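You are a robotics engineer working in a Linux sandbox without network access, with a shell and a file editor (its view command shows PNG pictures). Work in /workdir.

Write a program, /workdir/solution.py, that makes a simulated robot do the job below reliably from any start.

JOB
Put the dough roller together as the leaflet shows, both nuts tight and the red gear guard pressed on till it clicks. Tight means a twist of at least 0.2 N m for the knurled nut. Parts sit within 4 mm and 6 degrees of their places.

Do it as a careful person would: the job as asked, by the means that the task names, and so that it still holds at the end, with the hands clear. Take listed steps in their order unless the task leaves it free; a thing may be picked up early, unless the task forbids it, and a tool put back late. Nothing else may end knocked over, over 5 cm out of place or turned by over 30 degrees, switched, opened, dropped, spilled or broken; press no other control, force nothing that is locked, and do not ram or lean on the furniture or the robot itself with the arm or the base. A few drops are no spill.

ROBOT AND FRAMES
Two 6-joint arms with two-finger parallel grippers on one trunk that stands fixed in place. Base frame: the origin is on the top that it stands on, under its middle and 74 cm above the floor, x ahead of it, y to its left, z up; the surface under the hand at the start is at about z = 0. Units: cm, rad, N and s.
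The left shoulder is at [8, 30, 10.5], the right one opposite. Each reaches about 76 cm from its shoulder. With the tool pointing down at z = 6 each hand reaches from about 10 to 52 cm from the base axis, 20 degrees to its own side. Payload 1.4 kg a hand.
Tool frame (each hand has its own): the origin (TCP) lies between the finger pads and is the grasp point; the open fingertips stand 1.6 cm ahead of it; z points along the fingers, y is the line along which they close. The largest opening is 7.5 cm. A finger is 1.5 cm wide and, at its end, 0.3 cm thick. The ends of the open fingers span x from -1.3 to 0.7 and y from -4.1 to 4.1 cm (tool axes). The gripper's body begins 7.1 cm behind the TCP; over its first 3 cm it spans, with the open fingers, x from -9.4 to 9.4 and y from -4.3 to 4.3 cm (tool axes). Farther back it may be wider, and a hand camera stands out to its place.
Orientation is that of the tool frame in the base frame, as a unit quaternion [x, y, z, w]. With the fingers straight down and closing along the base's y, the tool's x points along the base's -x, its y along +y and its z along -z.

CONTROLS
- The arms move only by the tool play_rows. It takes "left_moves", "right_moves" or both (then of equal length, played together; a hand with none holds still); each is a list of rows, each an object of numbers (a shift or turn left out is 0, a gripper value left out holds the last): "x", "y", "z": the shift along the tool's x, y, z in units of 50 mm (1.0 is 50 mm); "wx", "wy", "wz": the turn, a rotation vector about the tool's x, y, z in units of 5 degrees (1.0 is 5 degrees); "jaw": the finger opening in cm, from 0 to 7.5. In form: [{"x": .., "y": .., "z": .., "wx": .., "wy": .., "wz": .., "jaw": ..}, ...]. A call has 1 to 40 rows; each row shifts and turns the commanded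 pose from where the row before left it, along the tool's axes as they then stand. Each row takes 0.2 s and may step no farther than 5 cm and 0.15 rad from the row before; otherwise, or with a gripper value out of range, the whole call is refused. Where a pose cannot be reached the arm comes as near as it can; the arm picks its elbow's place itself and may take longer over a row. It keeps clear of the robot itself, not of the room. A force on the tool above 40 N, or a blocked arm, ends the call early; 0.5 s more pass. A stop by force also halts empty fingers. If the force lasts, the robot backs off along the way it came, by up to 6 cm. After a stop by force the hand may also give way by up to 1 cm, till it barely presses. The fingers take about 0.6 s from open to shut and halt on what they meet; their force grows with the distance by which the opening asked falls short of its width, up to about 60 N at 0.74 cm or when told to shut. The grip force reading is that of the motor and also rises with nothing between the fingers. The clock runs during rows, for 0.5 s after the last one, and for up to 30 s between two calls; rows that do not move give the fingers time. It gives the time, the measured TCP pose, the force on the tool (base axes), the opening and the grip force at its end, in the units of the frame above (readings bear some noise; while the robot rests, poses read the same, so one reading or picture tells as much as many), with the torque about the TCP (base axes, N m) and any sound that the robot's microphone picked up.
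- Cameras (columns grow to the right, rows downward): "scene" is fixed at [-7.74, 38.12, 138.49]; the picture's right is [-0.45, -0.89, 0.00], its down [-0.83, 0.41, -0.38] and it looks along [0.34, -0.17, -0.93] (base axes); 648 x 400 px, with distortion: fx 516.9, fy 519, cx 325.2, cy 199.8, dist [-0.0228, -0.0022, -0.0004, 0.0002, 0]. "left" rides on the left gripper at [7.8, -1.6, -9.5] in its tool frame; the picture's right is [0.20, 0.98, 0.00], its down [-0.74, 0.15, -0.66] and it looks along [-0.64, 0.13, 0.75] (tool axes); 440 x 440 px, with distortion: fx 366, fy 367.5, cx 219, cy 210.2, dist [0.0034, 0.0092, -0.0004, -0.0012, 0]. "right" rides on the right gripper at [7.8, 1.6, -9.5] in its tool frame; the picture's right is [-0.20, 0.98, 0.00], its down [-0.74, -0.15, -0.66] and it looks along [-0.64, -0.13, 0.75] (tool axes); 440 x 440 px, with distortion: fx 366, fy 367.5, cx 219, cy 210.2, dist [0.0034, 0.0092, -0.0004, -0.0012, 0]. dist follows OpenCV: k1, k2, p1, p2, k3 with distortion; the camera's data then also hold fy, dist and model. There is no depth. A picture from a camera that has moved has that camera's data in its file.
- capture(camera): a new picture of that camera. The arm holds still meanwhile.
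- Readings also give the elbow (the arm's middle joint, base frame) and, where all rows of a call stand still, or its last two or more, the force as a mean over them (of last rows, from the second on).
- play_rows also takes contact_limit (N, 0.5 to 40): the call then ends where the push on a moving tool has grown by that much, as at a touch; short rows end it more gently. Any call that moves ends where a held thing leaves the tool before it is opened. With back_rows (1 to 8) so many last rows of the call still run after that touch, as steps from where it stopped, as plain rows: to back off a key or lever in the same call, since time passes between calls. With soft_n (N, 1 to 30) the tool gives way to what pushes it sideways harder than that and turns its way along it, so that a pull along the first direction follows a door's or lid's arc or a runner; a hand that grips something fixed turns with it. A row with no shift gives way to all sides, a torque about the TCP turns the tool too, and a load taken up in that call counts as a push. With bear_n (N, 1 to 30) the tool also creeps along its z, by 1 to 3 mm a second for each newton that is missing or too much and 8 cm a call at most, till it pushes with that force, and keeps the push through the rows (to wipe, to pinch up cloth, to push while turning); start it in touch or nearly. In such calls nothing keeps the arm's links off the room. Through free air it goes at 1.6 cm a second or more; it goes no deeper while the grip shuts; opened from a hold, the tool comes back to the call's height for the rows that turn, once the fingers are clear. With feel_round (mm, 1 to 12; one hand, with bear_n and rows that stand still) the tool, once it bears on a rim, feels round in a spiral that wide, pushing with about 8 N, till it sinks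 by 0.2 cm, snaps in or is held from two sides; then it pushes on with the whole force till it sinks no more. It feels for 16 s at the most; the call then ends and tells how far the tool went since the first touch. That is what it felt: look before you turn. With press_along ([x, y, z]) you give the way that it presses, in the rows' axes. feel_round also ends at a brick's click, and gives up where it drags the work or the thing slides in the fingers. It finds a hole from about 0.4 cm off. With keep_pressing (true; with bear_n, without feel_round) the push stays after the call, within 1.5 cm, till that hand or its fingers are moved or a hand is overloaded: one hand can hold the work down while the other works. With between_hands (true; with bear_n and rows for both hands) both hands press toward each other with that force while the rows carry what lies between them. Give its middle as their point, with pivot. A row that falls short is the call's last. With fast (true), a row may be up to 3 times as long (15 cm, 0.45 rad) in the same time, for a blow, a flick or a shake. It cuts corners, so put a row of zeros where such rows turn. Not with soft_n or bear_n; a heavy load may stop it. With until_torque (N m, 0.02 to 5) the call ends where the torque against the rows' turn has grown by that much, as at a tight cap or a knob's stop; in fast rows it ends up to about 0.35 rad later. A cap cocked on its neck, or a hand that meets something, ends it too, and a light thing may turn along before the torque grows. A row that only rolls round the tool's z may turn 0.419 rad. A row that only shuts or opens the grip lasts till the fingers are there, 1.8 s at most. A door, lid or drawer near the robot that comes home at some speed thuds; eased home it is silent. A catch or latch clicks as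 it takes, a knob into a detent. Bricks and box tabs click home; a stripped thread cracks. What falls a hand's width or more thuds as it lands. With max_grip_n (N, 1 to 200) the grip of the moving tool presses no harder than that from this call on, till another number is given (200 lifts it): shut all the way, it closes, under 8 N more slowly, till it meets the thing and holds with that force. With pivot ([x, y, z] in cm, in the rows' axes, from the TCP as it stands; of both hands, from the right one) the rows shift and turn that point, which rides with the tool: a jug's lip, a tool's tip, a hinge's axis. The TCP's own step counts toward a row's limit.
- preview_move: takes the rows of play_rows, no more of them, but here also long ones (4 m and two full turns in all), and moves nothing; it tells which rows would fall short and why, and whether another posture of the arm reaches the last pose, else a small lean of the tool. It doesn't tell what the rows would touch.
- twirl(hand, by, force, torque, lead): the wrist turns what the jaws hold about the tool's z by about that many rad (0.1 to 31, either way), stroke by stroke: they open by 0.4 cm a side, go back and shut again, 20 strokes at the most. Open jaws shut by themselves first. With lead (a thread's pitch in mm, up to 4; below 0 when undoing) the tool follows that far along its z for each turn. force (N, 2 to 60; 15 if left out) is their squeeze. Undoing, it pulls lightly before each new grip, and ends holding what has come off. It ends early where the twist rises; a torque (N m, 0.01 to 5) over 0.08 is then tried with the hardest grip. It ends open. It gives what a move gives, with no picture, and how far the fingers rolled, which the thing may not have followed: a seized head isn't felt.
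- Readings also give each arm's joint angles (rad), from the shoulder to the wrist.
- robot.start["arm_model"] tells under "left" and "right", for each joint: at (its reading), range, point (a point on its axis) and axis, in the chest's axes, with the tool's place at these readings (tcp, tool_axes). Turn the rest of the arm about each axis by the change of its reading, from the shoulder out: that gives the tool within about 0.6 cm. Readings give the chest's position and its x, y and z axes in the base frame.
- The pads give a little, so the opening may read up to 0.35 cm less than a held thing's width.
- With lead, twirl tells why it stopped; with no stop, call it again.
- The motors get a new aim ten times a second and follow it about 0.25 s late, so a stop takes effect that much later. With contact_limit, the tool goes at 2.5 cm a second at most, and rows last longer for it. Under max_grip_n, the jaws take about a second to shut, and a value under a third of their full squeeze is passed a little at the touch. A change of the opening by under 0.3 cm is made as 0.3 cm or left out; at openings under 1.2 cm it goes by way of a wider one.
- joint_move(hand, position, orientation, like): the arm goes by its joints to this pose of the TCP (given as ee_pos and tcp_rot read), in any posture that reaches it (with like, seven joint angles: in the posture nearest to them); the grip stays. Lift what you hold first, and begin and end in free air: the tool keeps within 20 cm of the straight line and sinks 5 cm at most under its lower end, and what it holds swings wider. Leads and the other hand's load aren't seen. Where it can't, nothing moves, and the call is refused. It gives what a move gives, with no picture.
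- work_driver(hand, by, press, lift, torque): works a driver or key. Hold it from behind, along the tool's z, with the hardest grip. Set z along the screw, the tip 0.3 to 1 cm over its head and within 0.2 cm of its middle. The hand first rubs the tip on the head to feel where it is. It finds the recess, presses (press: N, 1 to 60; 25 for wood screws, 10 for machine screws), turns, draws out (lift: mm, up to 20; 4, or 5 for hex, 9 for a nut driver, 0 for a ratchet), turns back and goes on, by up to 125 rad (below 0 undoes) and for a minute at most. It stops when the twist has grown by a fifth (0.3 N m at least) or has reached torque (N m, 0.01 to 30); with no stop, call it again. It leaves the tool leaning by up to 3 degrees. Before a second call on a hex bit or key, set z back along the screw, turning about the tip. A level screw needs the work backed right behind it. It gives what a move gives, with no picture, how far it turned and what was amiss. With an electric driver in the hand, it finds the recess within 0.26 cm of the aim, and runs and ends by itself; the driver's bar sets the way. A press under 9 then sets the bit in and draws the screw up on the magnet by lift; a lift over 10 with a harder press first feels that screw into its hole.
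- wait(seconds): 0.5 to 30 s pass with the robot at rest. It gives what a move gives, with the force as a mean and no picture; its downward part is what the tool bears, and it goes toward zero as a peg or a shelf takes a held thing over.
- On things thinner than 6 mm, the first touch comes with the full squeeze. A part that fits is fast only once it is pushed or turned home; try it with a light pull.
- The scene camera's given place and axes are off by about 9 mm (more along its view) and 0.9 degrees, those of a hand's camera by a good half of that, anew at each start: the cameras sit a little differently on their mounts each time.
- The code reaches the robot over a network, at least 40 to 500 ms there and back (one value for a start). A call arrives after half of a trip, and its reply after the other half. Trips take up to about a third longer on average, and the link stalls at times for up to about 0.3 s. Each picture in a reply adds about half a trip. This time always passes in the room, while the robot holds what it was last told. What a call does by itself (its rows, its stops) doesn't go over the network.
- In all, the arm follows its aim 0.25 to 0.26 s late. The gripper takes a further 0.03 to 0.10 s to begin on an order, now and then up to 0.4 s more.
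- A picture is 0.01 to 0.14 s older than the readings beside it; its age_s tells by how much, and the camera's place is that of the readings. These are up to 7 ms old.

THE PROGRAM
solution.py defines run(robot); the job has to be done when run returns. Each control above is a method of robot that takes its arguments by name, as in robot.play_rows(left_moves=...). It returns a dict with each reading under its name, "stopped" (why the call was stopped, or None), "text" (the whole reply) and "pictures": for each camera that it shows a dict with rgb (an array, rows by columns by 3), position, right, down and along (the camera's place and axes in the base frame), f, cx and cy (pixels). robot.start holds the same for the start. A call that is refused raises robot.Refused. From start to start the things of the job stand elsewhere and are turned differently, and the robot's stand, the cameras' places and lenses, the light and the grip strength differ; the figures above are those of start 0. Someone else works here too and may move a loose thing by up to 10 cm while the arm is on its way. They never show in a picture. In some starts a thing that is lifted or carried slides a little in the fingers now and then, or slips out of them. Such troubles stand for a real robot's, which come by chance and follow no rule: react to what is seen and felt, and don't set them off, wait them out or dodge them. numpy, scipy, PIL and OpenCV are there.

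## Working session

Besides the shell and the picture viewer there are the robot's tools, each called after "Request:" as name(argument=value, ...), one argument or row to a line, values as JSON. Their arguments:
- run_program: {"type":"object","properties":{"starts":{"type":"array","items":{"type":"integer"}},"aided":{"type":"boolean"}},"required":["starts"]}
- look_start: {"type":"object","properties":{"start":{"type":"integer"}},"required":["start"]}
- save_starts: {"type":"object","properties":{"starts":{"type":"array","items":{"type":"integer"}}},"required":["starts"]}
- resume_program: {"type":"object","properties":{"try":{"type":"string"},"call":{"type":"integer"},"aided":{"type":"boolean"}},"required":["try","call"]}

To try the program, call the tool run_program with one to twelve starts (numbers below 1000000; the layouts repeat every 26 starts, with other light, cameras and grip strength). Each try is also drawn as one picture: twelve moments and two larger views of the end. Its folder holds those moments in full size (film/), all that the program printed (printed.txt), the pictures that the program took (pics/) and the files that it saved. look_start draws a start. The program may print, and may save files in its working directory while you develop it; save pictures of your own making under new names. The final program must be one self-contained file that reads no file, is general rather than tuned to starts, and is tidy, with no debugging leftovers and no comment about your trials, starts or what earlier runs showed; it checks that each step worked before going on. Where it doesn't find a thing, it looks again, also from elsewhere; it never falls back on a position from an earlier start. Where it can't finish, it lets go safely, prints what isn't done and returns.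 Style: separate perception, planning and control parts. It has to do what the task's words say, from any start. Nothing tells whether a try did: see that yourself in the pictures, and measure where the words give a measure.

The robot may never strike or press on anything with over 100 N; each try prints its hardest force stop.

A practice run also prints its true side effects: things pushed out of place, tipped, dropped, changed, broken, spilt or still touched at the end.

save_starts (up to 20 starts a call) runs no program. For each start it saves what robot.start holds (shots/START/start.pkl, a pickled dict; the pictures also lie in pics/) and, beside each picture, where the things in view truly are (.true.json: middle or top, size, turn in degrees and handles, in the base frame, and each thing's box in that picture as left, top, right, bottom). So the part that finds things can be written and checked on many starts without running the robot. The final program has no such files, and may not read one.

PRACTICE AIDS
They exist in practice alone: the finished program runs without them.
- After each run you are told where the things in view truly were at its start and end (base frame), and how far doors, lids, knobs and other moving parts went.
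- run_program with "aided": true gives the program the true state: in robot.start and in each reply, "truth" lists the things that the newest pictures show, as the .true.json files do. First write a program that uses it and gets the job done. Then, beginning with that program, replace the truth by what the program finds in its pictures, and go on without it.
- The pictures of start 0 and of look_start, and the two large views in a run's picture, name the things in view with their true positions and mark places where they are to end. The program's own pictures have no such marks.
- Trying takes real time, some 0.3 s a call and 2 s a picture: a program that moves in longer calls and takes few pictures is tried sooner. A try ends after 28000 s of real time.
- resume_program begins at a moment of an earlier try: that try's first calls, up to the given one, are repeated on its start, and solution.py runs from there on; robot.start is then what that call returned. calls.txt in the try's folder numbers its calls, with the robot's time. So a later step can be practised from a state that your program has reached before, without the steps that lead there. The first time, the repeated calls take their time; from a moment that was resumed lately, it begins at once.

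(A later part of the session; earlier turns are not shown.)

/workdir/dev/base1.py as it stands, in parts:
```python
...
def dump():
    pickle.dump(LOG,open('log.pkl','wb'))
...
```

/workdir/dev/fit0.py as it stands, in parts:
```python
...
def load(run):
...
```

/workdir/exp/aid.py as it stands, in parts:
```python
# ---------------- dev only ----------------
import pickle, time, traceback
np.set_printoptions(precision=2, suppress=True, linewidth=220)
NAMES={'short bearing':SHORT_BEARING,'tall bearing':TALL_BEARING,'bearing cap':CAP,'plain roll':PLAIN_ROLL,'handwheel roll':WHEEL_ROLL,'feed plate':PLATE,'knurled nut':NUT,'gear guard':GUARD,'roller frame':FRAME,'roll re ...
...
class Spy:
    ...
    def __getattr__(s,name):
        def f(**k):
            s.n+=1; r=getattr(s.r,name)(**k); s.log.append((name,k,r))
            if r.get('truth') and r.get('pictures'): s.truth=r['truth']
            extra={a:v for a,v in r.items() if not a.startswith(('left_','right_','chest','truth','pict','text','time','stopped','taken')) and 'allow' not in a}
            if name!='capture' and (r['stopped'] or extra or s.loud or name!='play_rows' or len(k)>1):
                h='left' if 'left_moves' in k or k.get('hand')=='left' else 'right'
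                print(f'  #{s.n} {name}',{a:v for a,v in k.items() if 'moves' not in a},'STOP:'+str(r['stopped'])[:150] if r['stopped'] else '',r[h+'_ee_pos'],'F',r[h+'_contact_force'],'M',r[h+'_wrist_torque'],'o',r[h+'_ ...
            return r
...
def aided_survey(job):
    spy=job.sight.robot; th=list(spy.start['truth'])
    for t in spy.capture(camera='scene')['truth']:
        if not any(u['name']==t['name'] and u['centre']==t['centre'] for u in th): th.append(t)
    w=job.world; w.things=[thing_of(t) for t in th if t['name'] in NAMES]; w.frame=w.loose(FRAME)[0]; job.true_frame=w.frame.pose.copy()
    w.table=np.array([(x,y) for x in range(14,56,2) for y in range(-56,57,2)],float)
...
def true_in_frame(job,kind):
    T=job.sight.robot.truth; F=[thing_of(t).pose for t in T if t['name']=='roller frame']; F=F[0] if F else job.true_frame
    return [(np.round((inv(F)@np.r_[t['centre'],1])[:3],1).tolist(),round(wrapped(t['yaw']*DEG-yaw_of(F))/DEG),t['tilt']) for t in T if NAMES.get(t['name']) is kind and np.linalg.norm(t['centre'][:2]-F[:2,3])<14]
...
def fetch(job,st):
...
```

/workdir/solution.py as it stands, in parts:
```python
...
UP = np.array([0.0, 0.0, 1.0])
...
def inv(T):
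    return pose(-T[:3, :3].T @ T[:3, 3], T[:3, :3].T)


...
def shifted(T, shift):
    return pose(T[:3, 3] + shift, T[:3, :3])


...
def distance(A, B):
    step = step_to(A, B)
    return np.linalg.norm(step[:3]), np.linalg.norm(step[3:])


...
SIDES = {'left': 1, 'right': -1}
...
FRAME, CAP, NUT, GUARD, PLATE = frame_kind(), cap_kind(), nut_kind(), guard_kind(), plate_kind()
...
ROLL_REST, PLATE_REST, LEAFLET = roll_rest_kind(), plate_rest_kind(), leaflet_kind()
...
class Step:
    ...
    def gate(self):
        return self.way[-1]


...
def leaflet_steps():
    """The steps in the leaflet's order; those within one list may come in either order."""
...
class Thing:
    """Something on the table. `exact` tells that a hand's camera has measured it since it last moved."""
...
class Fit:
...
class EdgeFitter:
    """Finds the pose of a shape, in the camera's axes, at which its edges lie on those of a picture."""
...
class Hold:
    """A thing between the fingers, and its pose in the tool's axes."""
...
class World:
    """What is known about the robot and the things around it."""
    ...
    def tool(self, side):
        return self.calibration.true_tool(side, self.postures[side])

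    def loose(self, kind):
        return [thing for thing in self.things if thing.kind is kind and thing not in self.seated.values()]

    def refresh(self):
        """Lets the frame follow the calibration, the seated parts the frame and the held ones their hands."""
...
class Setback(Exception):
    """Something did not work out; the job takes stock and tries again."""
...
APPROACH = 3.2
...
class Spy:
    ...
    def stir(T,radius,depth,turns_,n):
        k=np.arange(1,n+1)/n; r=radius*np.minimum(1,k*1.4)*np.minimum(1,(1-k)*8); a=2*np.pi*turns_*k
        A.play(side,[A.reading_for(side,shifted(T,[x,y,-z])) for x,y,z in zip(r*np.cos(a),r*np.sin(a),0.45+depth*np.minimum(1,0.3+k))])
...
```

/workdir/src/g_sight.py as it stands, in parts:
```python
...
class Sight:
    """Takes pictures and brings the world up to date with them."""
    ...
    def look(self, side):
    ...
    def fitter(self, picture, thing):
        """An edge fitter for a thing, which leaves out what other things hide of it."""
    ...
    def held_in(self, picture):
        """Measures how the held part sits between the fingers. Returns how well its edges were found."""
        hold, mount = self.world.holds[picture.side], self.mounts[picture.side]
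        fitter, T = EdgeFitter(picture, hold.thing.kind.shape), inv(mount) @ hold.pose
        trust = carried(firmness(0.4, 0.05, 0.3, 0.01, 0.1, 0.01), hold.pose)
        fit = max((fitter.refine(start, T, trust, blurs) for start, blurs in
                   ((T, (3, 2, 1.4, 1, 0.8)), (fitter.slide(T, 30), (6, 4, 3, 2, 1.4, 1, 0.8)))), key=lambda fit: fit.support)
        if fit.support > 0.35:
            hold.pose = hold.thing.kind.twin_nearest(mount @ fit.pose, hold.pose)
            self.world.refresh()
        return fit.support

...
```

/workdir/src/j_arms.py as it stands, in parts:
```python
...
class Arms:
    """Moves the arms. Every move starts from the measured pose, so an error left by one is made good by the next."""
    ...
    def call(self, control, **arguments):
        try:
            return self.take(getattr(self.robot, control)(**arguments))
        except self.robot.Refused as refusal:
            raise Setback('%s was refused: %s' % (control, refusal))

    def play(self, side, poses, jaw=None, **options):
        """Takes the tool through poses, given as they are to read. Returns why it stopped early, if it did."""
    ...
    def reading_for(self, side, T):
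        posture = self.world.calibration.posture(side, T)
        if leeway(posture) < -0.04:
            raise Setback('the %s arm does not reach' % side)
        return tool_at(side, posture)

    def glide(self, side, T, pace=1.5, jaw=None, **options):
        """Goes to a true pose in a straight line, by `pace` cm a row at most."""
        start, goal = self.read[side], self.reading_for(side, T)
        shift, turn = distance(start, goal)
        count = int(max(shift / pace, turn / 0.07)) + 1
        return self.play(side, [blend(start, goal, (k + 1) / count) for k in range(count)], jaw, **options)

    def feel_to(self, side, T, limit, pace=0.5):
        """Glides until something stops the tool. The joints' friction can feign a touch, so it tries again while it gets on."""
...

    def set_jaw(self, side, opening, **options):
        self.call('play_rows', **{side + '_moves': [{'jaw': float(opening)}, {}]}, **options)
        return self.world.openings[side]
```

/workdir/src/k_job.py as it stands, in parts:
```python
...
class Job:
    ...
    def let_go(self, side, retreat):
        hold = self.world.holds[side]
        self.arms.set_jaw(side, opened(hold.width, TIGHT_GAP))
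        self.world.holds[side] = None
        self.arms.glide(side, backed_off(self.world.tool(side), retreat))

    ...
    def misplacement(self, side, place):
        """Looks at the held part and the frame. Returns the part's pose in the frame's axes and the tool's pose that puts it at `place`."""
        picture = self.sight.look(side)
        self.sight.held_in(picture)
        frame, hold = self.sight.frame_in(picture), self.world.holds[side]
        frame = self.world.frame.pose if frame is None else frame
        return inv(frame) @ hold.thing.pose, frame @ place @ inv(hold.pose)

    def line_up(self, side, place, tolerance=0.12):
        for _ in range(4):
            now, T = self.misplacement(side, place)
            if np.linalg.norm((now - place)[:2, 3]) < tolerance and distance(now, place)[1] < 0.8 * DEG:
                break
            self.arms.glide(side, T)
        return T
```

Request:
run_program(
  starts=[13,5,23,9,3],
  aided=true,
)

```text
start 13: the program ran to its end; ended at 471 s after 175 calls; force stops 0; side effects: roller low0 is still touched; picture: runs/014_start13/film.png
truly, at the start (base frame, cm): roller frame middle [33.6, 33.8, 6.9], turned -90.0 degrees; short bearing middle [50.5, 36.9, 1.2], turned 30.0 degrees; bearing cap middle [9.3, 11.9, 0.6], turned -41.0 degrees; short bearing middle [17.1, 36.2, 1.2], turned -150.0 degrees; tall bearing middle [29.5, 7.3, 2.1], turned 95.0 degrees; bearing cap middle [27.4, -14.0, 0.6], turned 38.0 degrees; plain roll middle [37.1, 65.9, 4.6], turned -96.0 degrees; handwheel roll middle [46.3, 67.1, 4.6], turned -96.0 degrees; feed plate middle [43.4, 1.9, 0.9], turned -71.0 degrees; feed plate middle [55.9, 24.9, 0.9], turned 36.0 degrees; knurled nut middle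 [13.0, 51.6, 0.9], turned 141.0 degrees; knurled nut middle [53.5, 43.6, 0.9], turned 76.0 degrees; gear guard middle [24.6, 58.2, 6.0], turned -1.0 degrees; plate rest middle [52.7, 9.1, 0.6], turned -101.0 degrees; rolling pin middle [66.6, -23.0, 2.8], turned 0.0 degrees; leaflet middle [76.4, 33.6, 13.3], turned -87.0 degrees
truly, at the end (base frame, cm): roller frame middle [33.6, 33.8, 6.9], turned -90.0 degrees; short bearing middle [33.6, 42.1, 13.0], turned 90.0 degrees; tall bearing middle [28.9, 17.7, 2.1], turned 69.0 degrees; bearing cap middle [9.3, 11.9, 0.6], turned -41.0 degrees; short bearing middle [17.1, 36.2, 1.2], turned -150.0 degrees; tall bearing middle [29.5, 7.3, 2.1], turned 95.0 degrees; bearing cap middle [27.4, -14.0, 0.6], turned 38.0 degrees; plain roll middle [37.1, 65.9, 4.6], turned -96.0 degrees; handwheel roll middle [46.3, 67.1, 4.6], turned -96.0 degrees; feed plate middle [43.4, 1.9, 0.9], turned -71.0 degrees; feed plate middle [55.9, 24.9, 0.9], turned 36.0 degrees; knurled nut middle [13.0, 51.6, 0.9], turned 141.0 degrees; knurled nut middle [53.5, 43.6, 0.9], turned 76.0 degrees; gear guard middle [24.6, 58.2, 6.0], turned -1.0 degrees; roll rest middle [41.8, 66.4, 2.4], turned -96.0 degrees; plate rest middle [52.7, 9.1, 0.6], turned -101.0 degrees
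39 held 0.72 [   0.33    0.      1.83 -126.03  125.32   -3.5 ]
  #139 off [-0.   -0.04  0.16 -0.56 -0.26  0.29] frame [ 33.19  35.09 -89.71]
  #142 held 0.64 [   0.36   -0.01    1.79 -125.94  125.29   -3.41]
  #142 off [-0.04  0.2  -1.16  1.14 -0.09 -0.22] frame [ 33.19  35.09 -89.71]
  #145 held 0.72 [   0.33    0.      1.83 -126.07  125.31   -3.39]
  #145 off [-0.12 -0.02 -0.02 -0.7   0.09  0.04] frame [ 33.19  35.09 -89.71]
  #148 held 0.64 [   0.35    0.01    1.81 -126.13  125.54   -3.48]
  #148 off [-0.1   0.09 -1.45  1.02  0.38  0.1 ] frame [ 33.19  35.09 -89.72]
  #151 held 0.72 [   0.34    0.      1.82 -126.    125.42   -3.52]
  #151 off [-0.01 -0.07  0.04 -0.14 -0.01  0.1 ] frame [ 33.19  35.09 -89.73]
  #154 play_rows {'bear_n': 4, 'feel_round': 6, 'press_along': [-0.052180447007718414, 0.002150404252309372, 0.9986353572308696]} STOP:stopped in row 3 (left hand): it sank and bears again, or is held from two sides; the commanded pose is now the measured one [33.96, 42.43, 6.15] F [-0.3, -0.5, 0.3] M [-0.05, 0.03, 0.01] o 2.36 {'the left tool went since the first touch': [-0.09, 0.19, -6.71]}
  #155 held 0.27 [   0.34    0.      1.82 -126.    125.42   -3.52]
  #155 off [-0.08  0.09 -7.17  0.78 -0.66 -0.08] frame [ 33.19  35.09 -89.72]
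  #158 held 0.73 [   0.33    0.01    1.83 -125.96  125.32   -3.59]
  #158 off [-0.19  0.15  0.02  0.28 -0.03 -0.1 ] frame [ 33.19  35.09 -89.73]
  #161 held 0.64 [   0.36    0.      1.81 -126.02  125.7    -3.15]
  #161 off [ 0.29 -0.29 -0.55 -0.6   0.54  0.14] frame [ 33.19  35.09 -89.73]
  #164 held 0.72 [   0.33    0.      1.83 -125.92  125.35   -3.45]
  #164 off [-0.13  0.23 -0.16  0.5  -0.18 -0.26] frame [ 33.19  35.09 -89.72]
  #167 held 0.64 [   0.34   -0.      1.83 -125.96  125.65   -2.79]
  #167 off [ 0.33 -0.26 -0.55 -0.51 -0.22  0.39] frame [ 33.19  35.09 -89.73]
  #170 held 0.72 [   0.33    0.      1.83 -125.95  125.34   -3.43]
  #170 off [ 0.02  0.25 -0.19  0.38  0.05 -0.16] frame [ 33.19  35.09 -89.73]
  #173 held 0.67 [   0.38   -0.01    1.78 -126.09  125.52   -2.99]
  #173 off [-0.03  0.04 -1.25  0.09 -0.27  0.08] frame [ 33.19  35.09 -89.75]
r 30.0 [   0.38   -0.01    1.78 -126.09  125.52   -2.99]
feel6     -6.66/4.1 -6.78/1.7 -6.52/2.3 -6.69/4.5 -6.69/2.4 -6.72/1.0
stir.35   -0.80/0.3 -0.08/0.8 -0.64/0.9 -0.08/1.2 -0.70/1.3 -0.10/0.8
stir.55   -0.61/0.5 -0.43/0.6 -0.60/0.3 -0.31/0.9 -0.71/1.2 -0.10/0.7
stir.45d  -1.06/1.0 -0.10/1.2 -1.14/0.2 -1.09/0.4 -1.00/1.1 -0.80/0.3

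start 5: the program ran to its end; ended at 421 s after 179 calls; force stops 0; side effects: roller low0 is still touched; picture: runs/014_start5/film.png
truly, at the start (base frame, cm): roller frame middle [56.4, 17.0, 6.9], turned 92.0 degrees; short bearing middle [35.5, 21.1, 1.2], turned 67.0 degrees; tall bearing middle [52.9, -1.5, 2.1], turned -175.0 degrees; bearing cap middle [18.2, 19.9, 0.6], turned -157.0 degrees; short bearing middle [28.9, 6.2, 1.2], turned 177.0 degrees; tall bearing middle [33.0, -29.5, 2.1], turned -87.0 degrees; bearing cap middle [16.7, 3.0, 0.6], turned -9.0 degrees; plain roll middle [38.2, 38.6, 4.6], turned -79.0 degrees; handwheel roll middle [46.7, 42.5, 4.6], turned -79.0 degrees; feed plate middle [24.7, -28.4, 0.9], turned 92.0 degrees; feed plate middle [50.2, -18.1, 1.6], turned 106.0 degrees; knurled nut middle [24.2, 17.0, 0.9], turned -66.0 degrees; knurled nut middle [37.9, 63.5, 0.9], turned 98.0 degrees; gear guard middle [26.3, 42.1, 6.0], turned -179.0 degrees; roll rest middle [42.6, 40.5, 2.4], turned -79.0 degrees; plate rest middle [39.2, -14.2, 0.6], turned -66.0 degrees
truly, at the end (base frame, cm): roller frame middle [56.4, 17.0, 6.9], turned 92.0 degrees; short bearing middle [57.1, 8.3, 12.8], turned 91.0 degrees; tall bearing middle [52.9, -1.5, 2.1], turned -175.0 degrees; bearing cap middle [18.2, 19.9, 0.6], turned -157.0 degrees; short bearing middle [28.9, 6.2, 1.2], turned 177.0 degrees; tall bearing middle [33.0, -29.5, 2.1], turned -87.0 degrees; bearing cap middle [16.7, 3.0, 0.6], turned -9.0 degrees; plain roll middle [38.2, 38.6, 4.6], turned -79.0 degrees; handwheel roll middle [46.7, 42.5, 4.6], turned -79.0 degrees; feed plate middle [24.7, -28.4, 0.9], turned 92.0 degrees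; feed plate middle [50.2, -18.1, 1.6], turned 106.0 degrees; knurled nut middle [24.2, 17.0, 0.9], turned -66.0 degrees; knurled nut middle [37.9, 63.5, 0.9], turned 98.0 degrees; gear guard middle [26.3, 42.1, 6.0], turned -179.0 degrees; leaflet middle [77.9, 11.7, 13.3], turned -90.0 degrees; plate rest middle [39.2, -14.2, 0.6], turned -66.0 degrees
.55] frame [57.58 15.54 92.27]
  #140 held 0.62 [   0.65    0.01    1.99  101.98 -101.87  -39.21]
  #140 off [ 0.59  0.02 -0.46 -0.49 -0.15  0.4 ] frame [57.58 15.54 92.26]
  #143 held 0.64 [   0.62    0.02    2.01  102.08 -102.11  -39.  ]
  #143 off [ 0.02 -0.02  0.   -0.23 -0.08  0.13] frame [57.58 15.54 92.27]
  #146 held 0.60 [   0.6     0.03    2.06  101.74 -102.07  -39.14]
  #146 off [-0.25 -0.29 -0.42 -1.02  0.9   0.16] frame [57.58 15.54 92.27]
  #149 held 0.64 [   0.54    0.01    2.02  100.41 -100.49  -41.17]
  #149 off [-0.02  0.07 -0.64  3.08 -0.35 -0.53] frame [57.58 15.54 92.27]
  #152 held 0.64 [  0.7    0.04   2.08  98.94 -99.02 -42.25]
  #152 off [ 0.07 -0.24 -1.07  1.32  0.29  0.1 ] frame [57.59 15.54 92.26]
  #155 held 0.62 [   0.62    0.02    2.01  102.15 -102.26  -38.87]
  #155 off [ 0.13  0.08 -0.22 -4.48 -0.01  0.2 ] frame [57.59 15.54 92.26]
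  #158 play_rows {'bear_n': 4, 'feel_round': 6, 'press_along': [0.6775148074261697, 0.016795372690974093, 0.7353173472552187]}  [56.31, 7.81, 11.9] F [4.0, -0.2, 2.9] M [0.04, -0.09, 0.0] o 2.35 {'the left tool went since the first touch': [0.24, -0.52, -0.28]}
  #159 held 0.41 [   0.37    0.04    2.11  101.94 -102.08  -38.89]
  #159 off [ -0.86  -0.81  -0.44 -10.41   4.92   2.78] frame [57.58 15.53 92.24]
  #162 held 0.61 [   0.62    0.04    2.03  101.53 -102.28  -39.01]
  #162 off [-0.18  0.47 -0.63  3.55 -0.63 -0.39] frame [57.58 15.53 92.23]
  #165 held 0.61 [   0.62    0.04    2.01  101.96 -102.46  -39.09]
  #165 off [-0.04  0.87 -0.4  -2.89 -0.19 -0.61] frame [57.58 15.53 92.24]
  #168 held 0.65 [   0.6     0.03    2.03  101.7  -102.59  -39.07]
  #168 off [-0.07  0.02 -0.52  1.33 -0.47 -0.12] frame [57.57 15.54 92.24]
  #171 held 0.49 [   0.46    0.05    1.71  103.01 -103.65  -37.24]
  #171 off [ 0.14  0.12 -3.04 -0.13 -0.83  0.58] frame [57.57 15.54 92.26]
  #174 held 0.59 [   0.69    0.03    1.97  101.27 -101.8   -38.85]
  #174 off [ 0.1   0.19 -0.9   3.74 -1.23 -0.2 ] frame [57.57 15.54 92.23]
  #177 held 0.54 [   1.02    0.01    1.63  101.14 -101.88  -38.45]
  #177 off [ 0.07  0.39 -0.99 -0.66 -0.28  0.22] frame [57.58 15.53 92.2 ]
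r 56.0 [   1.02    0.01    1.63  101.14 -101.88  -38.45]
feel6     -0.20/8.6 -6.68/1.5 -6.69/0.7 -0.00/8.6 -6.69/1.9 0.01/11.8
stir.35   0.08/2.6 0.04/2.0 -1.11/4.4 0.10/1.4 -0.01/0.7 0.05/3.0
stir.55   -0.24/2.8 0.05/1.9 -0.70/0.7 -0.40/0.6 0.03/1.4 -2.59/1.0
stir.45d  -0.07/0.9 -1.01/4.6 -1.05/5.4 -0.74/4.3 -0.62/1.4 -0.54/0.7

start 23: the program ran to its end; ended at 398 s after 179 calls; force stops 0; side effects: roller low1 is still touched; picture: runs/014_start23/film.png
truly, at the start (base frame, cm): roller frame middle [53.2, -19.1, 6.9], turned 101.0 degrees; short bearing middle [59.0, -40.9, 1.2], turned -84.0 degrees; tall bearing middle [30.4, -44.4, 2.1], turned 71.0 degrees; bearing cap middle [22.3, -12.1, 0.6], turned 117.0 degrees; short bearing middle [37.6, -31.2, 1.2], turned 126.0 degrees; bearing cap middle [17.6, -62.3, 0.6], turned 149.0 degrees; plain roll middle [42.1, 10.3, 4.6], turned -59.0 degrees; handwheel roll middle [48.7, 16.9, 4.6], turned -59.0 degrees; feed plate middle [30.1, -19.9, 0.9], turned -179.0 degrees; feed plate middle [41.6, -52.7, 0.9], turned -177.0 degrees; knurled nut middle [21.7, 25.9, 0.9], turned 165.0 degrees; knurled nut middle [29.3, 4.7, 0.9], turned 156.0 degrees; gear guard middle [19.9, 7.8, 6.0], turned 164.0 degrees; plate rest middle [44.6, -40.0, 0.6], turned -90.0 degrees; roll rest middle [45.5, 13.6, 2.4], turned -59.0 degrees; leaflet middle [76.5, -10.8, 13.3], turned -88.0 degrees
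truly, at the end (base frame, cm): roller frame middle [53.2, -19.1, 6.9], turned 101.0 degrees; short bearing middle [59.0, -40.9, 1.2], turned -84.0 degrees; tall bearing middle [30.4, -44.4, 2.1], turned 71.0 degrees; bearing cap middle [22.3, -12.1, 0.6], turned 117.0 degrees; short bearing middle [54.6, -27.5, 12.5], turned 101.0 degrees; bearing cap middle [17.6, -62.3, 0.6], turned 149.0 degrees; plain roll middle [42.1, 10.3, 4.6], turned -59.0 degrees; handwheel roll middle [48.7, 16.9, 4.6], turned -59.0 degrees; feed plate middle [30.1, -19.9, 0.9], turned -179.0 degrees; feed plate middle [41.6, -52.7, 0.9], turned -177.0 degrees; knurled nut middle [21.7, 25.9, 0.9], turned 165.0 degrees; knurled nut middle [29.3, 4.7, 0.9], turned 156.0 degrees; gear guard middle [19.9, 7.8, 6.0], turned 164.0 degrees; plate rest middle [44.6, -40.0, 0.6], turned -90.0 degrees; leaflet middle [76.5, -10.8, 13.3], turned -88.0 degrees; roll rest middle [45.5, 13.6, 2.4], turned -59.0 degrees
61 [   0.45   -0.04    2.18  116.27 -115.63  -22.39]
  #140 off [-0.   -0.19 -0.58 -1.27  0.42  0.04] frame [ 53.31 -20.21 101.09]
  #143 held 0.60 [   0.41   -0.04    2.21  116.28 -115.78  -22.11]
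  #143 off [ 0.01 -0.11  0.36 -0.19  0.13  0.03] frame [ 53.31 -20.22 101.09]
  #146 held 0.57 [   0.5    -0.03    2.12  116.2  -115.49  -22.43]
  #146 off [ 0.04  0.06 -0.66 -0.53 -0.23 -0.42] frame [ 53.31 -20.21 101.09]
  #149 held 0.60 [   0.42   -0.04    2.2   116.34 -115.77  -22.06]
  #149 off [-0.01  0.02 -0.07  0.03 -0.16  0.15] frame [ 53.31 -20.21 101.1 ]
  #152 held 0.57 [   0.53   -0.02    2.09  116.12 -115.52  -22.47]
  #152 off [ 0.03 -0.01 -1.27  0.33  0.46 -0.18] frame [ 53.31 -20.21 101.1 ]
  #155 held 0.60 [   0.4    -0.04    2.22  116.49 -115.75  -22.27]
  #155 off [ 0.12 -0.1  -0.13 -0.23  0.04  0.02] frame [ 53.31 -20.22 101.09]
  #158 play_rows {'bear_n': 4, 'feel_round': 6, 'press_along': [0.35453497679084317, -0.012346482186444914, 0.934961236955595]}  [54.27, -27.26, 13.36] F [2.0, 0.0, 4.9] M [0.07, 0.01, 0.02] o 2.35 {'the right tool went since the first touch': [-0.14, 0.01, 0.13]}
  #159 held 0.64 [   0.51   -0.03    2.12  116.18 -115.4   -22.45]
  #159 off [-0.12  0.07 -0.23 -5.6   0.43 -0.05] frame [ 53.32 -20.22 101.08]
  #162 held 0.58 [   0.52   -0.02    2.1   116.17 -115.51  -22.48]
  #162 off [ 0.06  0.25 -0.65  1.63  0.09  0.06] frame [ 53.32 -20.22 101.07]
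  #165 held 0.59 [   0.51   -0.03    2.11  116.31 -115.64  -22.51]
  #165 off [ 0.04  0.15 -0.71  0.11 -0.35  0.14] frame [ 53.32 -20.21 101.08]
  #168 held 0.60 [   0.44   -0.04    2.17  116.5  -115.82  -22.25]
  #168 off [ 0.06  0.36 -0.23  0.93 -0.29 -0.24] frame [ 53.32 -20.21 101.08]
  #171 held 0.60 [   0.52   -0.03    2.1   116.09 -115.52  -22.74]
  #171 off [-0.09 -0.01 -1.31  0.42  0.    0.07] frame [ 53.31 -20.21 101.08]
  #174 held 0.61 [   0.41   -0.04    2.2   116.49 -115.75  -22.28]
  #174 off [-0.05 -0.07 -0.12 -0.03 -0.09 -0.27] frame [ 53.32 -20.22 101.06]
  #177 held 0.62 [   0.5    -0.03    2.12  116.19 -115.56  -22.53]
  #177 off [-0.07 -0.09 -1.01 -0.57 -0.28  0.57] frame [ 53.32 -20.22 101.05]
r 48.0 [   0.5    -0.03    2.12  116.19 -115.56  -22.53]
feel6     -2.45/3.1 -6.71/2.0 -1.85/8.5 -6.72/0.9 -0.07/4.6 0.22/5.6
stir.35   -0.22/0.7 -0.15/0.4 -0.08/1.4 0.00/1.3 -0.13/1.3 -0.26/0.4
stir.55   -0.73/1.2 0.04/1.0 -0.32/0.9 -0.44/0.4 -0.21/0.7 -0.86/0.4
stir.45d  -0.69/2.0 -0.49/1.7 -0.90/0.5 -0.59/0.4 -0.82/0.6 -0.56/0.8

start 9: the program ran to its end; ended at 445 s after 175 calls; force stops 0; side effects: roller low0 is still touched; picture: runs/014_start9/film.png
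truly, at the start (base frame, cm): roller frame middle [22.8, -18.9, 6.9], turned 95.0 degrees; short bearing middle [21.8, -38.7, 1.2], turned 112.0 degrees; tall bearing middle [39.4, -19.9, 2.1], turned 152.0 degrees; bearing cap middle [27.8, -38.2, 0.6], turned 2.0 degrees; short bearing middle [10.5, -43.2, 1.2], turned -66.0 degrees; tall bearing middle [17.8, -50.8, 2.1], turned -8.0 degrees; bearing cap middle [42.7, -54.8, 0.6], turned -165.0 degrees; plain roll middle [34.5, 11.3, 4.6], turned -68.0 degrees; handwheel roll middle [42.0, 16.8, 4.6], turned -68.0 degrees; feed plate middle [41.2, -43.3, 1.8], turned 66.0 degrees; feed plate middle [54.2, -29.9, 0.9], turned 179.0 degrees; knurled nut middle [27.2, -1.3, 0.9], turned 87.0 degrees; knurled nut middle [45.5, -18.5, 0.9], turned -77.0 degrees; gear guard middle [13.3, 14.1, 6.0], turned -102.0 degrees; roll rest middle [38.3, 14.0, 2.4], turned -68.0 degrees; plate rest middle [50.1, -43.3, 0.6], turned -113.0 degrees
truly, at the end (base frame, cm): roller frame middle [22.8, -18.9, 6.9], turned 95.0 degrees; short bearing middle [23.4, -27.2, 12.9], turned 95.0 degrees; tall bearing middle [39.4, -19.9, 2.1], turned 152.0 degrees; bearing cap middle [27.8, -38.2, 0.6], turned 2.0 degrees; short bearing middle [10.5, -43.2, 1.2], turned -66.0 degrees; tall bearing middle [17.8, -50.8, 2.1], turned -8.0 degrees; bearing cap middle [42.7, -54.8, 0.6], turned -165.0 degrees; plain roll middle [34.5, 11.3, 4.6], turned -68.0 degrees; handwheel roll middle [42.0, 16.8, 4.6], turned -68.0 degrees; feed plate middle [41.2, -43.3, 1.8], turned 66.0 degrees; feed plate middle [54.2, -29.9, 0.9], turned 179.0 degrees; knurled nut middle [27.2, -1.3, 0.9], turned 87.0 degrees; knurled nut middle [45.5,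 -18.5, 0.9], turned -77.0 degrees; gear guard middle [13.3, 14.1, 6.0], turned -102.0 degrees; plate rest middle [50.1, -43.3, 0.6], turned -113.0 degrees; roll rest middle [38.3, 14.0, 2.4], turned -68.0 degrees
]
  #139 held 0.67 [   0.18   -0.05    2.13  122.   -121.54  -12.11]
  #139 off [-0.01 -0.23 -0.22 -0.02  0.19 -0.05] frame [ 24.36 -19.9   95.32]
  #142 held 0.63 [   0.25   -0.04    2.06  121.8  -121.34  -12.56]
  #142 off [-0.11 -0.   -0.98 -0.12  0.28 -0.18] frame [ 24.36 -19.9   95.32]
  #145 held 0.67 [   0.21   -0.05    2.1   121.88 -121.37  -12.63]
  #145 off [ 0.17 -0.03 -0.05  0.4  -0.33  0.43] frame [ 24.36 -19.9   95.31]
  #148 held 0.67 [   0.2    -0.05    2.12  121.77 -121.25  -12.91]
  #148 off [ 0.14 -0.05 -0.44 -1.46 -0.34 -0.05] frame [ 24.37 -19.9   95.3 ]
  #151 held 0.67 [   0.19   -0.05    2.11  122.13 -121.7   -12.3 ]
  #151 off [ 0.07 -0.01 -0.51  0.21  0.04  0.09] frame [ 24.37 -19.9   95.32]
  #154 play_rows {'bear_n': 4, 'feel_round': 6, 'press_along': [0.18516750317002298, -0.007852069988828984, 0.982675603017939]} STOP:stopped in row 3 (right hand): it sank and bears again, or is held from two sides; the commanded pose is now the measured one [23.44, -27.56, 6.5] F [0.7, -0.7, -1.0] M [0.0, 0.0, 0.0] o 2.35 {'the right tool went since the first touch': [0.15, 0.21, -6.43]}
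  #155 held 0.30 [   0.19   -0.05    2.11  122.13 -121.7   -12.3 ]
  #155 off [-0.03 -0.25 -6.99 -2.82  0.44 -0.08] frame [ 24.37 -19.9   95.32]
  #158 held 0.66 [   0.17   -0.05    2.13  122.09 -121.72  -12.14]
  #158 off [ 0.06 -0.    0.1   0.4  -0.06 -0.13] frame [ 24.37 -19.89  95.33]
  #161 held 0.64 [   0.27   -0.04    2.06  121.79 -121.34  -12.83]
  #161 off [-0.09 -0.04 -1.06  0.1  -0.49  0.36] frame [ 24.37 -19.89  95.33]
  #164 held 0.65 [   0.21   -0.05    2.11  121.79 -121.26  -12.84]
  #164 off [ 0.06 -0.08 -0.04  0.11 -0.42 -0.21] frame [ 24.37 -19.89  95.33]
  #167 held 0.62 [   0.26   -0.04    2.07  121.72 -121.17  -12.97]
  #167 off [-0.12 -0.02 -0.99 -0.12 -0.25 -0.25] frame [ 24.37 -19.89  95.33]
  #170 held 0.66 [   0.19   -0.05    2.13  121.67 -121.36  -12.64]
  #170 off [-0.03 -0.15 -0.04 -0.01  0.09 -0.07] frame [ 24.36 -19.89  95.34]
  #173 held 0.63 [   0.25   -0.05    2.06  122.12 -121.54  -12.38]
  #173 off [-0.11 -0.07 -1.38 -0.81 -0.1   0.01] frame [ 24.36 -19.89  95.35]
r 19.0 [   0.25   -0.05    2.06  122.12 -121.54  -12.38]
feel6     -6.46/2.6 -0.09/2.8 -6.41/2.3 -6.47/2.2 -6.46/2.4 -6.54/2.9
stir.35   -0.47/0.9 -0.09/0.8 -0.09/0.5 -0.06/0.3 -0.04/0.5 -0.61/0.6
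stir.55   -0.58/0.4 -0.51/0.1 -0.04/0.5 -0.49/0.5 -0.53/0.4 -0.54/0.4
stir.45d  -0.87/0.4 -0.05/0.9 -0.88/0.7 -0.05/1.2 0.01/1.5 -0.93/0.8

start 3: the program ran to its end; ended at 399 s after 177 calls; force stops 0; side effects: roller low0 is still touched; picture: runs/014_start3/film.png
truly, at the start (base frame, cm): roller frame middle [29.1, 38.1, 6.9], turned -89.0 degrees; short bearing middle [10.3, 45.5, 1.2], turned -170.0 degrees; tall bearing middle [5.6, 15.6, 2.1], turned -82.0 degrees; bearing cap middle [26.9, 1.5, 0.6], turned 131.0 degrees; short bearing middle [11.3, 21.7, 1.2], turned -155.0 degrees; tall bearing middle [11.0, -2.8, 2.1], turned 135.0 degrees; bearing cap middle [35.3, -9.5, 0.6], turned 52.0 degrees; plain roll middle [34.9, 63.7, 4.6], turned -82.0 degrees; handwheel roll middle [43.5, 67.1, 4.6], turned -82.0 degrees; feed plate middle [50.2, 9.4, 2.0], turned 31.0 degrees; feed plate middle [48.0, 29.5, 0.9], turned 64.0 degrees; knurled nut middle [22.0, 69.6, 0.9], turned -155.0 degrees; knurled nut middle [12.0, 55.5, 0.9], turned -93.0 degrees; gear guard middle [27.4, 68.1, 6.0], turned -171.0 degrees; rolling pin middle [61.6, -23.0, 2.8], turned 0.0 degrees; plate rest middle [44.8, 7.1, 0.6], turned -82.0 degrees
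truly, at the end (base frame, cm): roller frame middle [29.1, 38.1, 6.9], turned -89.0 degrees; short bearing middle [28.7, 46.3, 12.5], turned 91.0 degrees; tall bearing middle [5.6, 15.6, 2.1], turned -82.0 degrees; bearing cap middle [26.9, 1.5, 0.6], turned 131.0 degrees; short bearing middle [11.3, 21.7, 1.2], turned -155.0 degrees; tall bearing middle [11.0, -2.8, 2.1], turned 135.0 degrees; bearing cap middle [35.3, -9.5, 0.6], turned 52.0 degrees; plain roll middle [34.9, 63.7, 4.6], turned -82.0 degrees; handwheel roll middle [43.5, 67.1, 4.6], turned -82.0 degrees; feed plate middle [50.2, 9.4, 2.0], turned 31.0 degrees; feed plate middle [48.0, 29.5, 0.9], turned 64.0 degrees; knurled nut middle [22.0, 69.6, 0.9], turned -155.0 degrees; knurled nut middle [12.0, 55.5, 0.9], turned -93.0 degrees; gear guard middle [27.4, 68.1, 6.0], turned -171.0 degrees; roll rest middle [39.3, 65.4, 2.4], turned -82.0 degrees; leaflet middle [69.5, 40.7, 13.3], turned -80.0 degrees
]
  #141 held 0.68 [  -0.06    0.03    1.99  121.33 -121.48  -11.75]
  #141 off [-0.04  0.03 -0.09 -0.1  -0.   -0.07] frame [ 30.88  39.23 -88.12]
  #144 held 0.65 [   0.02    0.03    1.91  120.91 -121.25  -12.03]
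  #144 off [ 0.    0.04 -1.01 -0.04 -0.32 -0.08] frame [ 30.88  39.23 -88.13]
  #147 held 0.68 [  -0.04    0.03    1.97  121.22 -121.44  -11.71]
  #147 off [-0.15  0.03 -0.06  0.03  0.16  0.33] frame [ 30.88  39.22 -88.15]
  #150 held 0.57 [   0.03    0.02    1.89  121.44 -122.06  -11.  ]
  #150 off [ 0.04  0.07 -1.36  1.81  0.04 -0.06] frame [ 30.87  39.22 -88.16]
  #153 held 0.68 [  -0.05    0.03    1.98  121.23 -121.5   -11.67]
  #153 off [-0.14  0.09 -0.   -1.04 -0.04  0.13] frame [ 30.87  39.22 -88.16]
  #156 play_rows {'bear_n': 4, 'feel_round': 6, 'press_along': [0.19550424345664583, 0.008139707474902674, 0.980669075658383]} STOP:stopped in row 3 (left hand): it sank and bears again, or is held from two sides; the commanded pose is now the measured one [28.96, 45.75, 6.32] F [-0.5, -0.2, -0.5] M [0.0, 0.04, 0.02] o 2.35 {'the left tool went since the first touch': [0.22, 0.34, -6.65]}
  #157 held 0.29 [  -0.05    0.03    1.98  121.23 -121.5   -11.67]
  #157 off [ 0.    0.25 -7.29 -1.8   0.21  0.03] frame [ 30.87  39.22 -88.16]
  #160 held 0.68 [  -0.05    0.04    1.98  121.22 -121.42  -11.65]
  #160 off [-0.04 -0.12  0.05 -0.2   0.23 -0.06] frame [ 30.87  39.23 -88.15]
  #163 held 0.68 [  -0.04    0.04    1.97  121.09 -121.45  -11.71]
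  #163 off [ 0.1   0.39 -0.53  1.51  0.35  0.14] frame [ 30.87  39.23 -88.14]
  #166 held 0.68 [  -0.06    0.04    1.99  121.18 -121.44  -11.62]
  #166 off [ 0.08  0.05 -0.2  -0.39 -0.46 -0.25] frame [ 30.88  39.23 -88.13]
  #169 held 0.64 [   0.01    0.03    1.92  120.94 -121.21  -11.81]
  #169 off [ 0.02 -0.02 -0.92  0.29  0.83  0.18] frame [ 30.88  39.23 -88.13]
  #172 held 0.67 [  -0.03    0.03    1.96  121.09 -121.36  -11.75]
  #172 off [ 0.05  0.1  -0.03  0.13 -0.1   0.07] frame [ 30.88  39.23 -88.12]
  #175 held 0.65 [  -0.03    0.04    1.96  121.01 -121.41  -11.73]
  #175 off [ 0.09 -0.   -0.49  1.08  0.69 -0.17] frame [ 30.87  39.23 -88.16]
r 29.0 [  -0.03    0.04    1.96  121.01 -121.41  -11.73]
feel6     -6.88/0.3 -6.84/1.6 -5.31/3.1 -5.29/2.5 -5.25/3.4 -6.84/1.8
stir.35   -0.05/1.6 -0.07/1.1 -0.08/0.9 -0.58/0.4 -0.06/0.9 -0.08/1.6
stir.55   -0.46/0.6 -0.29/1.6 -0.44/0.3 -0.08/1.0 -0.56/0.3 -0.47/0.9
stir.45d  -1.08/0.5 0.01/1.7 -0.04/1.5 -0.93/1.3 -0.91/1.8 -0.04/1.3
```

```bash
cd /workdir; for d in runs/014_*; do echo $d; grep -E "^(r |feel|stir|setback|==)" $d/printed.txt | cut -c1-160; done
```

```text
runs/014_start13
== short bearing left 0.3 True [   0.     -0.16    1.94 -122.05  122.05   10.68] # 4
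== short bearing left 0.3 True [   0.      0.13    1.86  127.28 -127.28    0.  ] # 12
r 30.0 [   0.38   -0.01    1.78 -126.09  125.52   -2.99]
feel6     -6.66/4.1 -6.78/1.7 -6.52/2.3 -6.69/4.5 -6.69/2.4 -6.72/1.0
stir.35   -0.80/0.3 -0.08/0.8 -0.64/0.9 -0.08/1.2 -0.70/1.3 -0.10/0.8
stir.55   -0.61/0.5 -0.43/0.6 -0.60/0.3 -0.31/0.9 -0.71/1.2 -0.10/0.7
stir.45d  -1.06/1.0 -0.10/1.2 -1.14/0.2 -1.09/0.4 -1.00/1.1 -0.80/0.3
runs/014_start23
== short bearing right 1.2 True [   0.     -0.44    1.98 -116.4   116.4    20.53] # 4
== short bearing right 1.2 True [   0.     -0.44    1.98 -116.4   116.4    20.53] # 12
r 48.0 [   0.5    -0.03    2.12  116.19 -115.56  -22.53]
feel6     -2.45/3.1 -6.71/2.0 -1.85/8.5 -6.72/0.9 -0.07/4.6 0.22/5.6
stir.35   -0.22/0.7 -0.15/0.4 -0.08/1.4 0.00/1.3 -0.13/1.3 -0.26/0.4
stir.55   -0.73/1.2 0.04/1.0 -0.32/0.9 -0.44/0.4 -0.21/0.7 -0.86/0.4
stir.45d  -0.69/2.0 -0.49/1.7 -0.90/0.5 -0.59/0.4 -0.82/0.6 -0.56/0.8
runs/014_start3
== short bearing left 0.2 True [   0.      0.13    1.86  127.28 -127.28    0.  ] # 4
== short bearing left 0.3 True [   0.     -0.16    1.94 -122.05  122.05   10.68] # 12
r 29.0 [  -0.03    0.04    1.96  121.01 -121.41  -11.73]
feel6     -6.88/0.3 -6.84/1.6 -5.31/3.1 -5.29/2.5 -5.25/3.4 -6.84/1.8
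stir.35   -0.05/1.6 -0.07/1.1 -0.08/0.9 -0.58/0.4 -0.06/0.9 -0.08/1.6
stir.55   -0.46/0.6 -0.29/1.6 -0.44/0.3 -0.08/1.0 -0.56/0.3 -0.47/0.9
stir.45d  -1.08/0.5 0.01/1.7 -0.04/1.5 -0.93/1.3 -0.91/1.8 -0.04/1.3
runs/014_start5
== short bearing left 3.7 True [  0.     1.91   2.64 110.4  110.4  -29.58] # 4
== short bearing left 4.6 True [   0.     -0.95    1.88 -104.09  104.09   37.89] # 12
r 56.0 [   1.02    0.01    1.63  101.14 -101.88  -38.45]
feel6     -0.20/8.6 -6.68/1.5 -6.69/0.7 -0.00/8.6 -6.69/1.9 0.01/11.8
stir.35   0.08/2.6 0.04/2.0 -1.11/4.4 0.10/1.4 -0.01/0.7 0.05/3.0
stir.55   -0.24/2.8 0.05/1.9 -0.70/0.7 -0.40/0.6 0.03/1.4 -2.59/1.0
stir.45d  -0.07/0.9 -1.01/4.6 -1.05/5.4 -0.74/4.3 -0.62/1.4 -0.54/0.7
runs/014_start9
== short bearing right 0.3 True [   0.     -0.16    1.94 -122.05  122.05   10.68] # 4
== short bearing right 0.3 True [   0.     -0.16    1.94 -122.05  122.05   10.68] # 12
r 19.0 [   0.25   -0.05    2.06  122.12 -121.54  -12.38]
feel6     -6.46/2.6 -0.09/2.8 -6.41/2.3 -6.47/2.2 -6.46/2.4 -6.54/2.9
stir.35   -0.47/0.9 -0.09/0.8 -0.09/0.5 -0.06/0.3 -0.04/0.5 -0.61/0.6
stir.55   -0.58/0.4 -0.51/0.1 -0.04/0.5 -0.49/0.5 -0.53/0.4 -0.54/0.4
stir.45d  -0.87/0.4 -0.05/0.9 -0.88/0.7 -0.05/1.2 0.01/1.5 -0.93/0.8
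```

```bash
cd /workdir
python - <<'E'
s=open('/workdir/src/g_sight.py').read()
s=s.replace("fitter, T = EdgeFitter(picture, hold.thing.kind.shape), inv(mount) @ hold.pose","fitter, T = self.fitter(picture, hold.thing), inv(mount) @ hold.pose")
open('/workdir/src/g_sight.py','w').write(s)
s=open('/workdir/src/j_arms.py').read()
s=s.replace('''    def set_jaw(''','''    def stir(self, side, T, depth, radius, heading):
        """Sinks from the pose T by `depth` in a widening spiral, so that a part that has landed beside its hole finds it."""
        share = np.linspace(0, 1, 41)[1:]
        spread = radius * np.minimum(1, 1.4 * share) * np.minimum(1, 8 * (1 - share))
        angles, sunk = heading + 10 * np.pi * share, depth * np.minimum(1, np.minimum(0.5 + share, 8 * share))
        return self.play(side, [self.reading_for(side, shifted(T, shift))
                                for shift in np.c_[spread * np.cos(angles), spread * np.sin(angles), -sunk]])

    def set_jaw(''')
open('/workdir/src/j_arms.py','w').write(s)
s=open('/workdir/src/k_job.py').read()
s+='''
    def sink(self, side, seat, height):
        """Lowers a lined-up part from `height` above its seat into it."""
        _, T = None, self.line_up(side, shifted(seat, UP * height))
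        T = shifted(T, -UP * height)
        for attempt in range(14):
            self.arms.stir(side, shifted(T, UP * height), min(1.45, height + 0.45), (0.45, 0.6, 0.35)[attempt % 3], 2.4 * attempt)
            if self.world.tool(side)[2, 3] - T[2, 3] < height - 0.7:
                self.arms.feel_to(side, shifted(T, -UP * 0.35), 8, 0.4)
            now, T = self.misplacement(side, seat)
            height = now[2, 3] - seat[2, 3]
            if height < 0.22:
                return T
            height += 0.4
            self.arms.glide(side, shifted(T, UP * height))
        raise Setback('the %s does not go in' % self.world.holds[side].thing.kind.name)
'''
open('/workdir/src/k_job.py','w').write(s)
s=open('/workdir/exp/aid.py').read()
s=s.replace("import pickle, time, traceback","import pickle, time, traceback, os, builtins\n_LOG=None\ndef print(*a,**k):\n    global _LOG\n    _LOG=_LOG or open('log.txt','w',buffering=1); builtins.print(*a,file=_LOG,**k)\n")
s=s.replace("'STOP:'+str(r['stopped'])[:150]","'STOP:'+str(r['stopped']).replace('the force on the tool changed by as much as was asked','touch').split('; the commanded')[0][:150]")
s+='''
STEPS=leaflet_steps(); FLAT=[s for g in STEPS for s in g]; KINDS=list(NAMES.values())+[LEAFLET]
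def save(job):
    w=job.world; S=job.sight; n=S.robot.n
    pickle.dump(dict(n=n,cal=vars(w.calibration),things=[(KINDS.index(t.kind),t.pose,t.exact) for t in w.things],seated={FLAT.index(s):w.things.index(t) for s,t in w.seated.items()},table=w.table,
        holds={h:(w.things.index(o.thing),o.pose,o.width) for h,o in w.holds.items() if o},given=S.given,mounts=S.mounts,shots={h:[vars(f) for f in v] for h,v in S.finger_shots.items()},true_frame=getattr(job,'true_frame',None),read=dict(job.arms.read)),open(f'state_{n}.pkl','wb')); print('SAVED',n)
def restore(spy):
    import glob
    job=Job.__new__(Job); w=job.world=World(); job.arms=Arms(spy,w)
    C=[pickle.load(open(f,'rb')) for f in glob.glob('/workdir/runs/'+open('/workdir/resume.txt').read().strip()+'*/state_*.pkl')]
    d=min(C,key=lambda d:sum(distance(d['read'][h],job.arms.read[h])[0] for h in SIDES)); spy.n=d['n']
    vars(w.calibration).update(d['cal']); w.things=[Thing(KINDS[k],T,e) for k,T,e in d['things']]; w.frame=w.loose(FRAME)[0]; w.seated={FLAT[s]:w.things[t] for s,t in d['seated'].items()}; w.table=d['table']
    for h,(t,T,wd) in d['holds'].items(): w.holds[h]=Hold(w.things[t],T,wd)
    S=job.sight=Sight.__new__(Sight); S.robot,S.world,S.arms,S.given,S.mounts=spy,w,job.arms,d['given'],d['mounts']; S.finger_shots={h:[Fit(**f) for f in v] for h,v in d['shots'].items()}; job.true_frame=d['true_frame']; w.refresh()
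    return job
'''
open('/workdir/exp/aid.py','w').write(s)
E
cat > exp/e11.py <<'E'
def run(robot):
    spy=Spy(robot); job=Job(spy); w=job.world; A=job.arms
    try:
        aided_survey(job)
        for st in FLAT[:9]:
            side,th,seat=fetch(job,st)
            if st.kind is NUT: break
            for shift in st.way[:-1]: job.line_up(side,shifted(seat,shift),.25)
            job.sink(side,seat,st.gate[2])
            w.seated[st]=th; job.let_go(side,max(APPROACH,st.gate[2])); job.sight.look(side); print('  TRUE',true_in_frame(job,st.kind))
        T=job.line_up(side,shifted(seat,st.gate),.07); A.glide(side,T); save(job)
        A.feel_to(side,shifted(T,-UP*.9),5,.15); job.misplacement(side,seat)
        for by in (3.14,6.28,12):
            r=A.call('twirl',hand=side,by=by,lead=1.0); print(r['text'][-500:]); job.sight.look(side); print('  TRUE',true_in_frame(job,NUT))
    except Exception: print(traceback.format_exc())
E
cat src/*.py exp/aid.py exp/e11.py > solution.py
```

```text
(no output)
```

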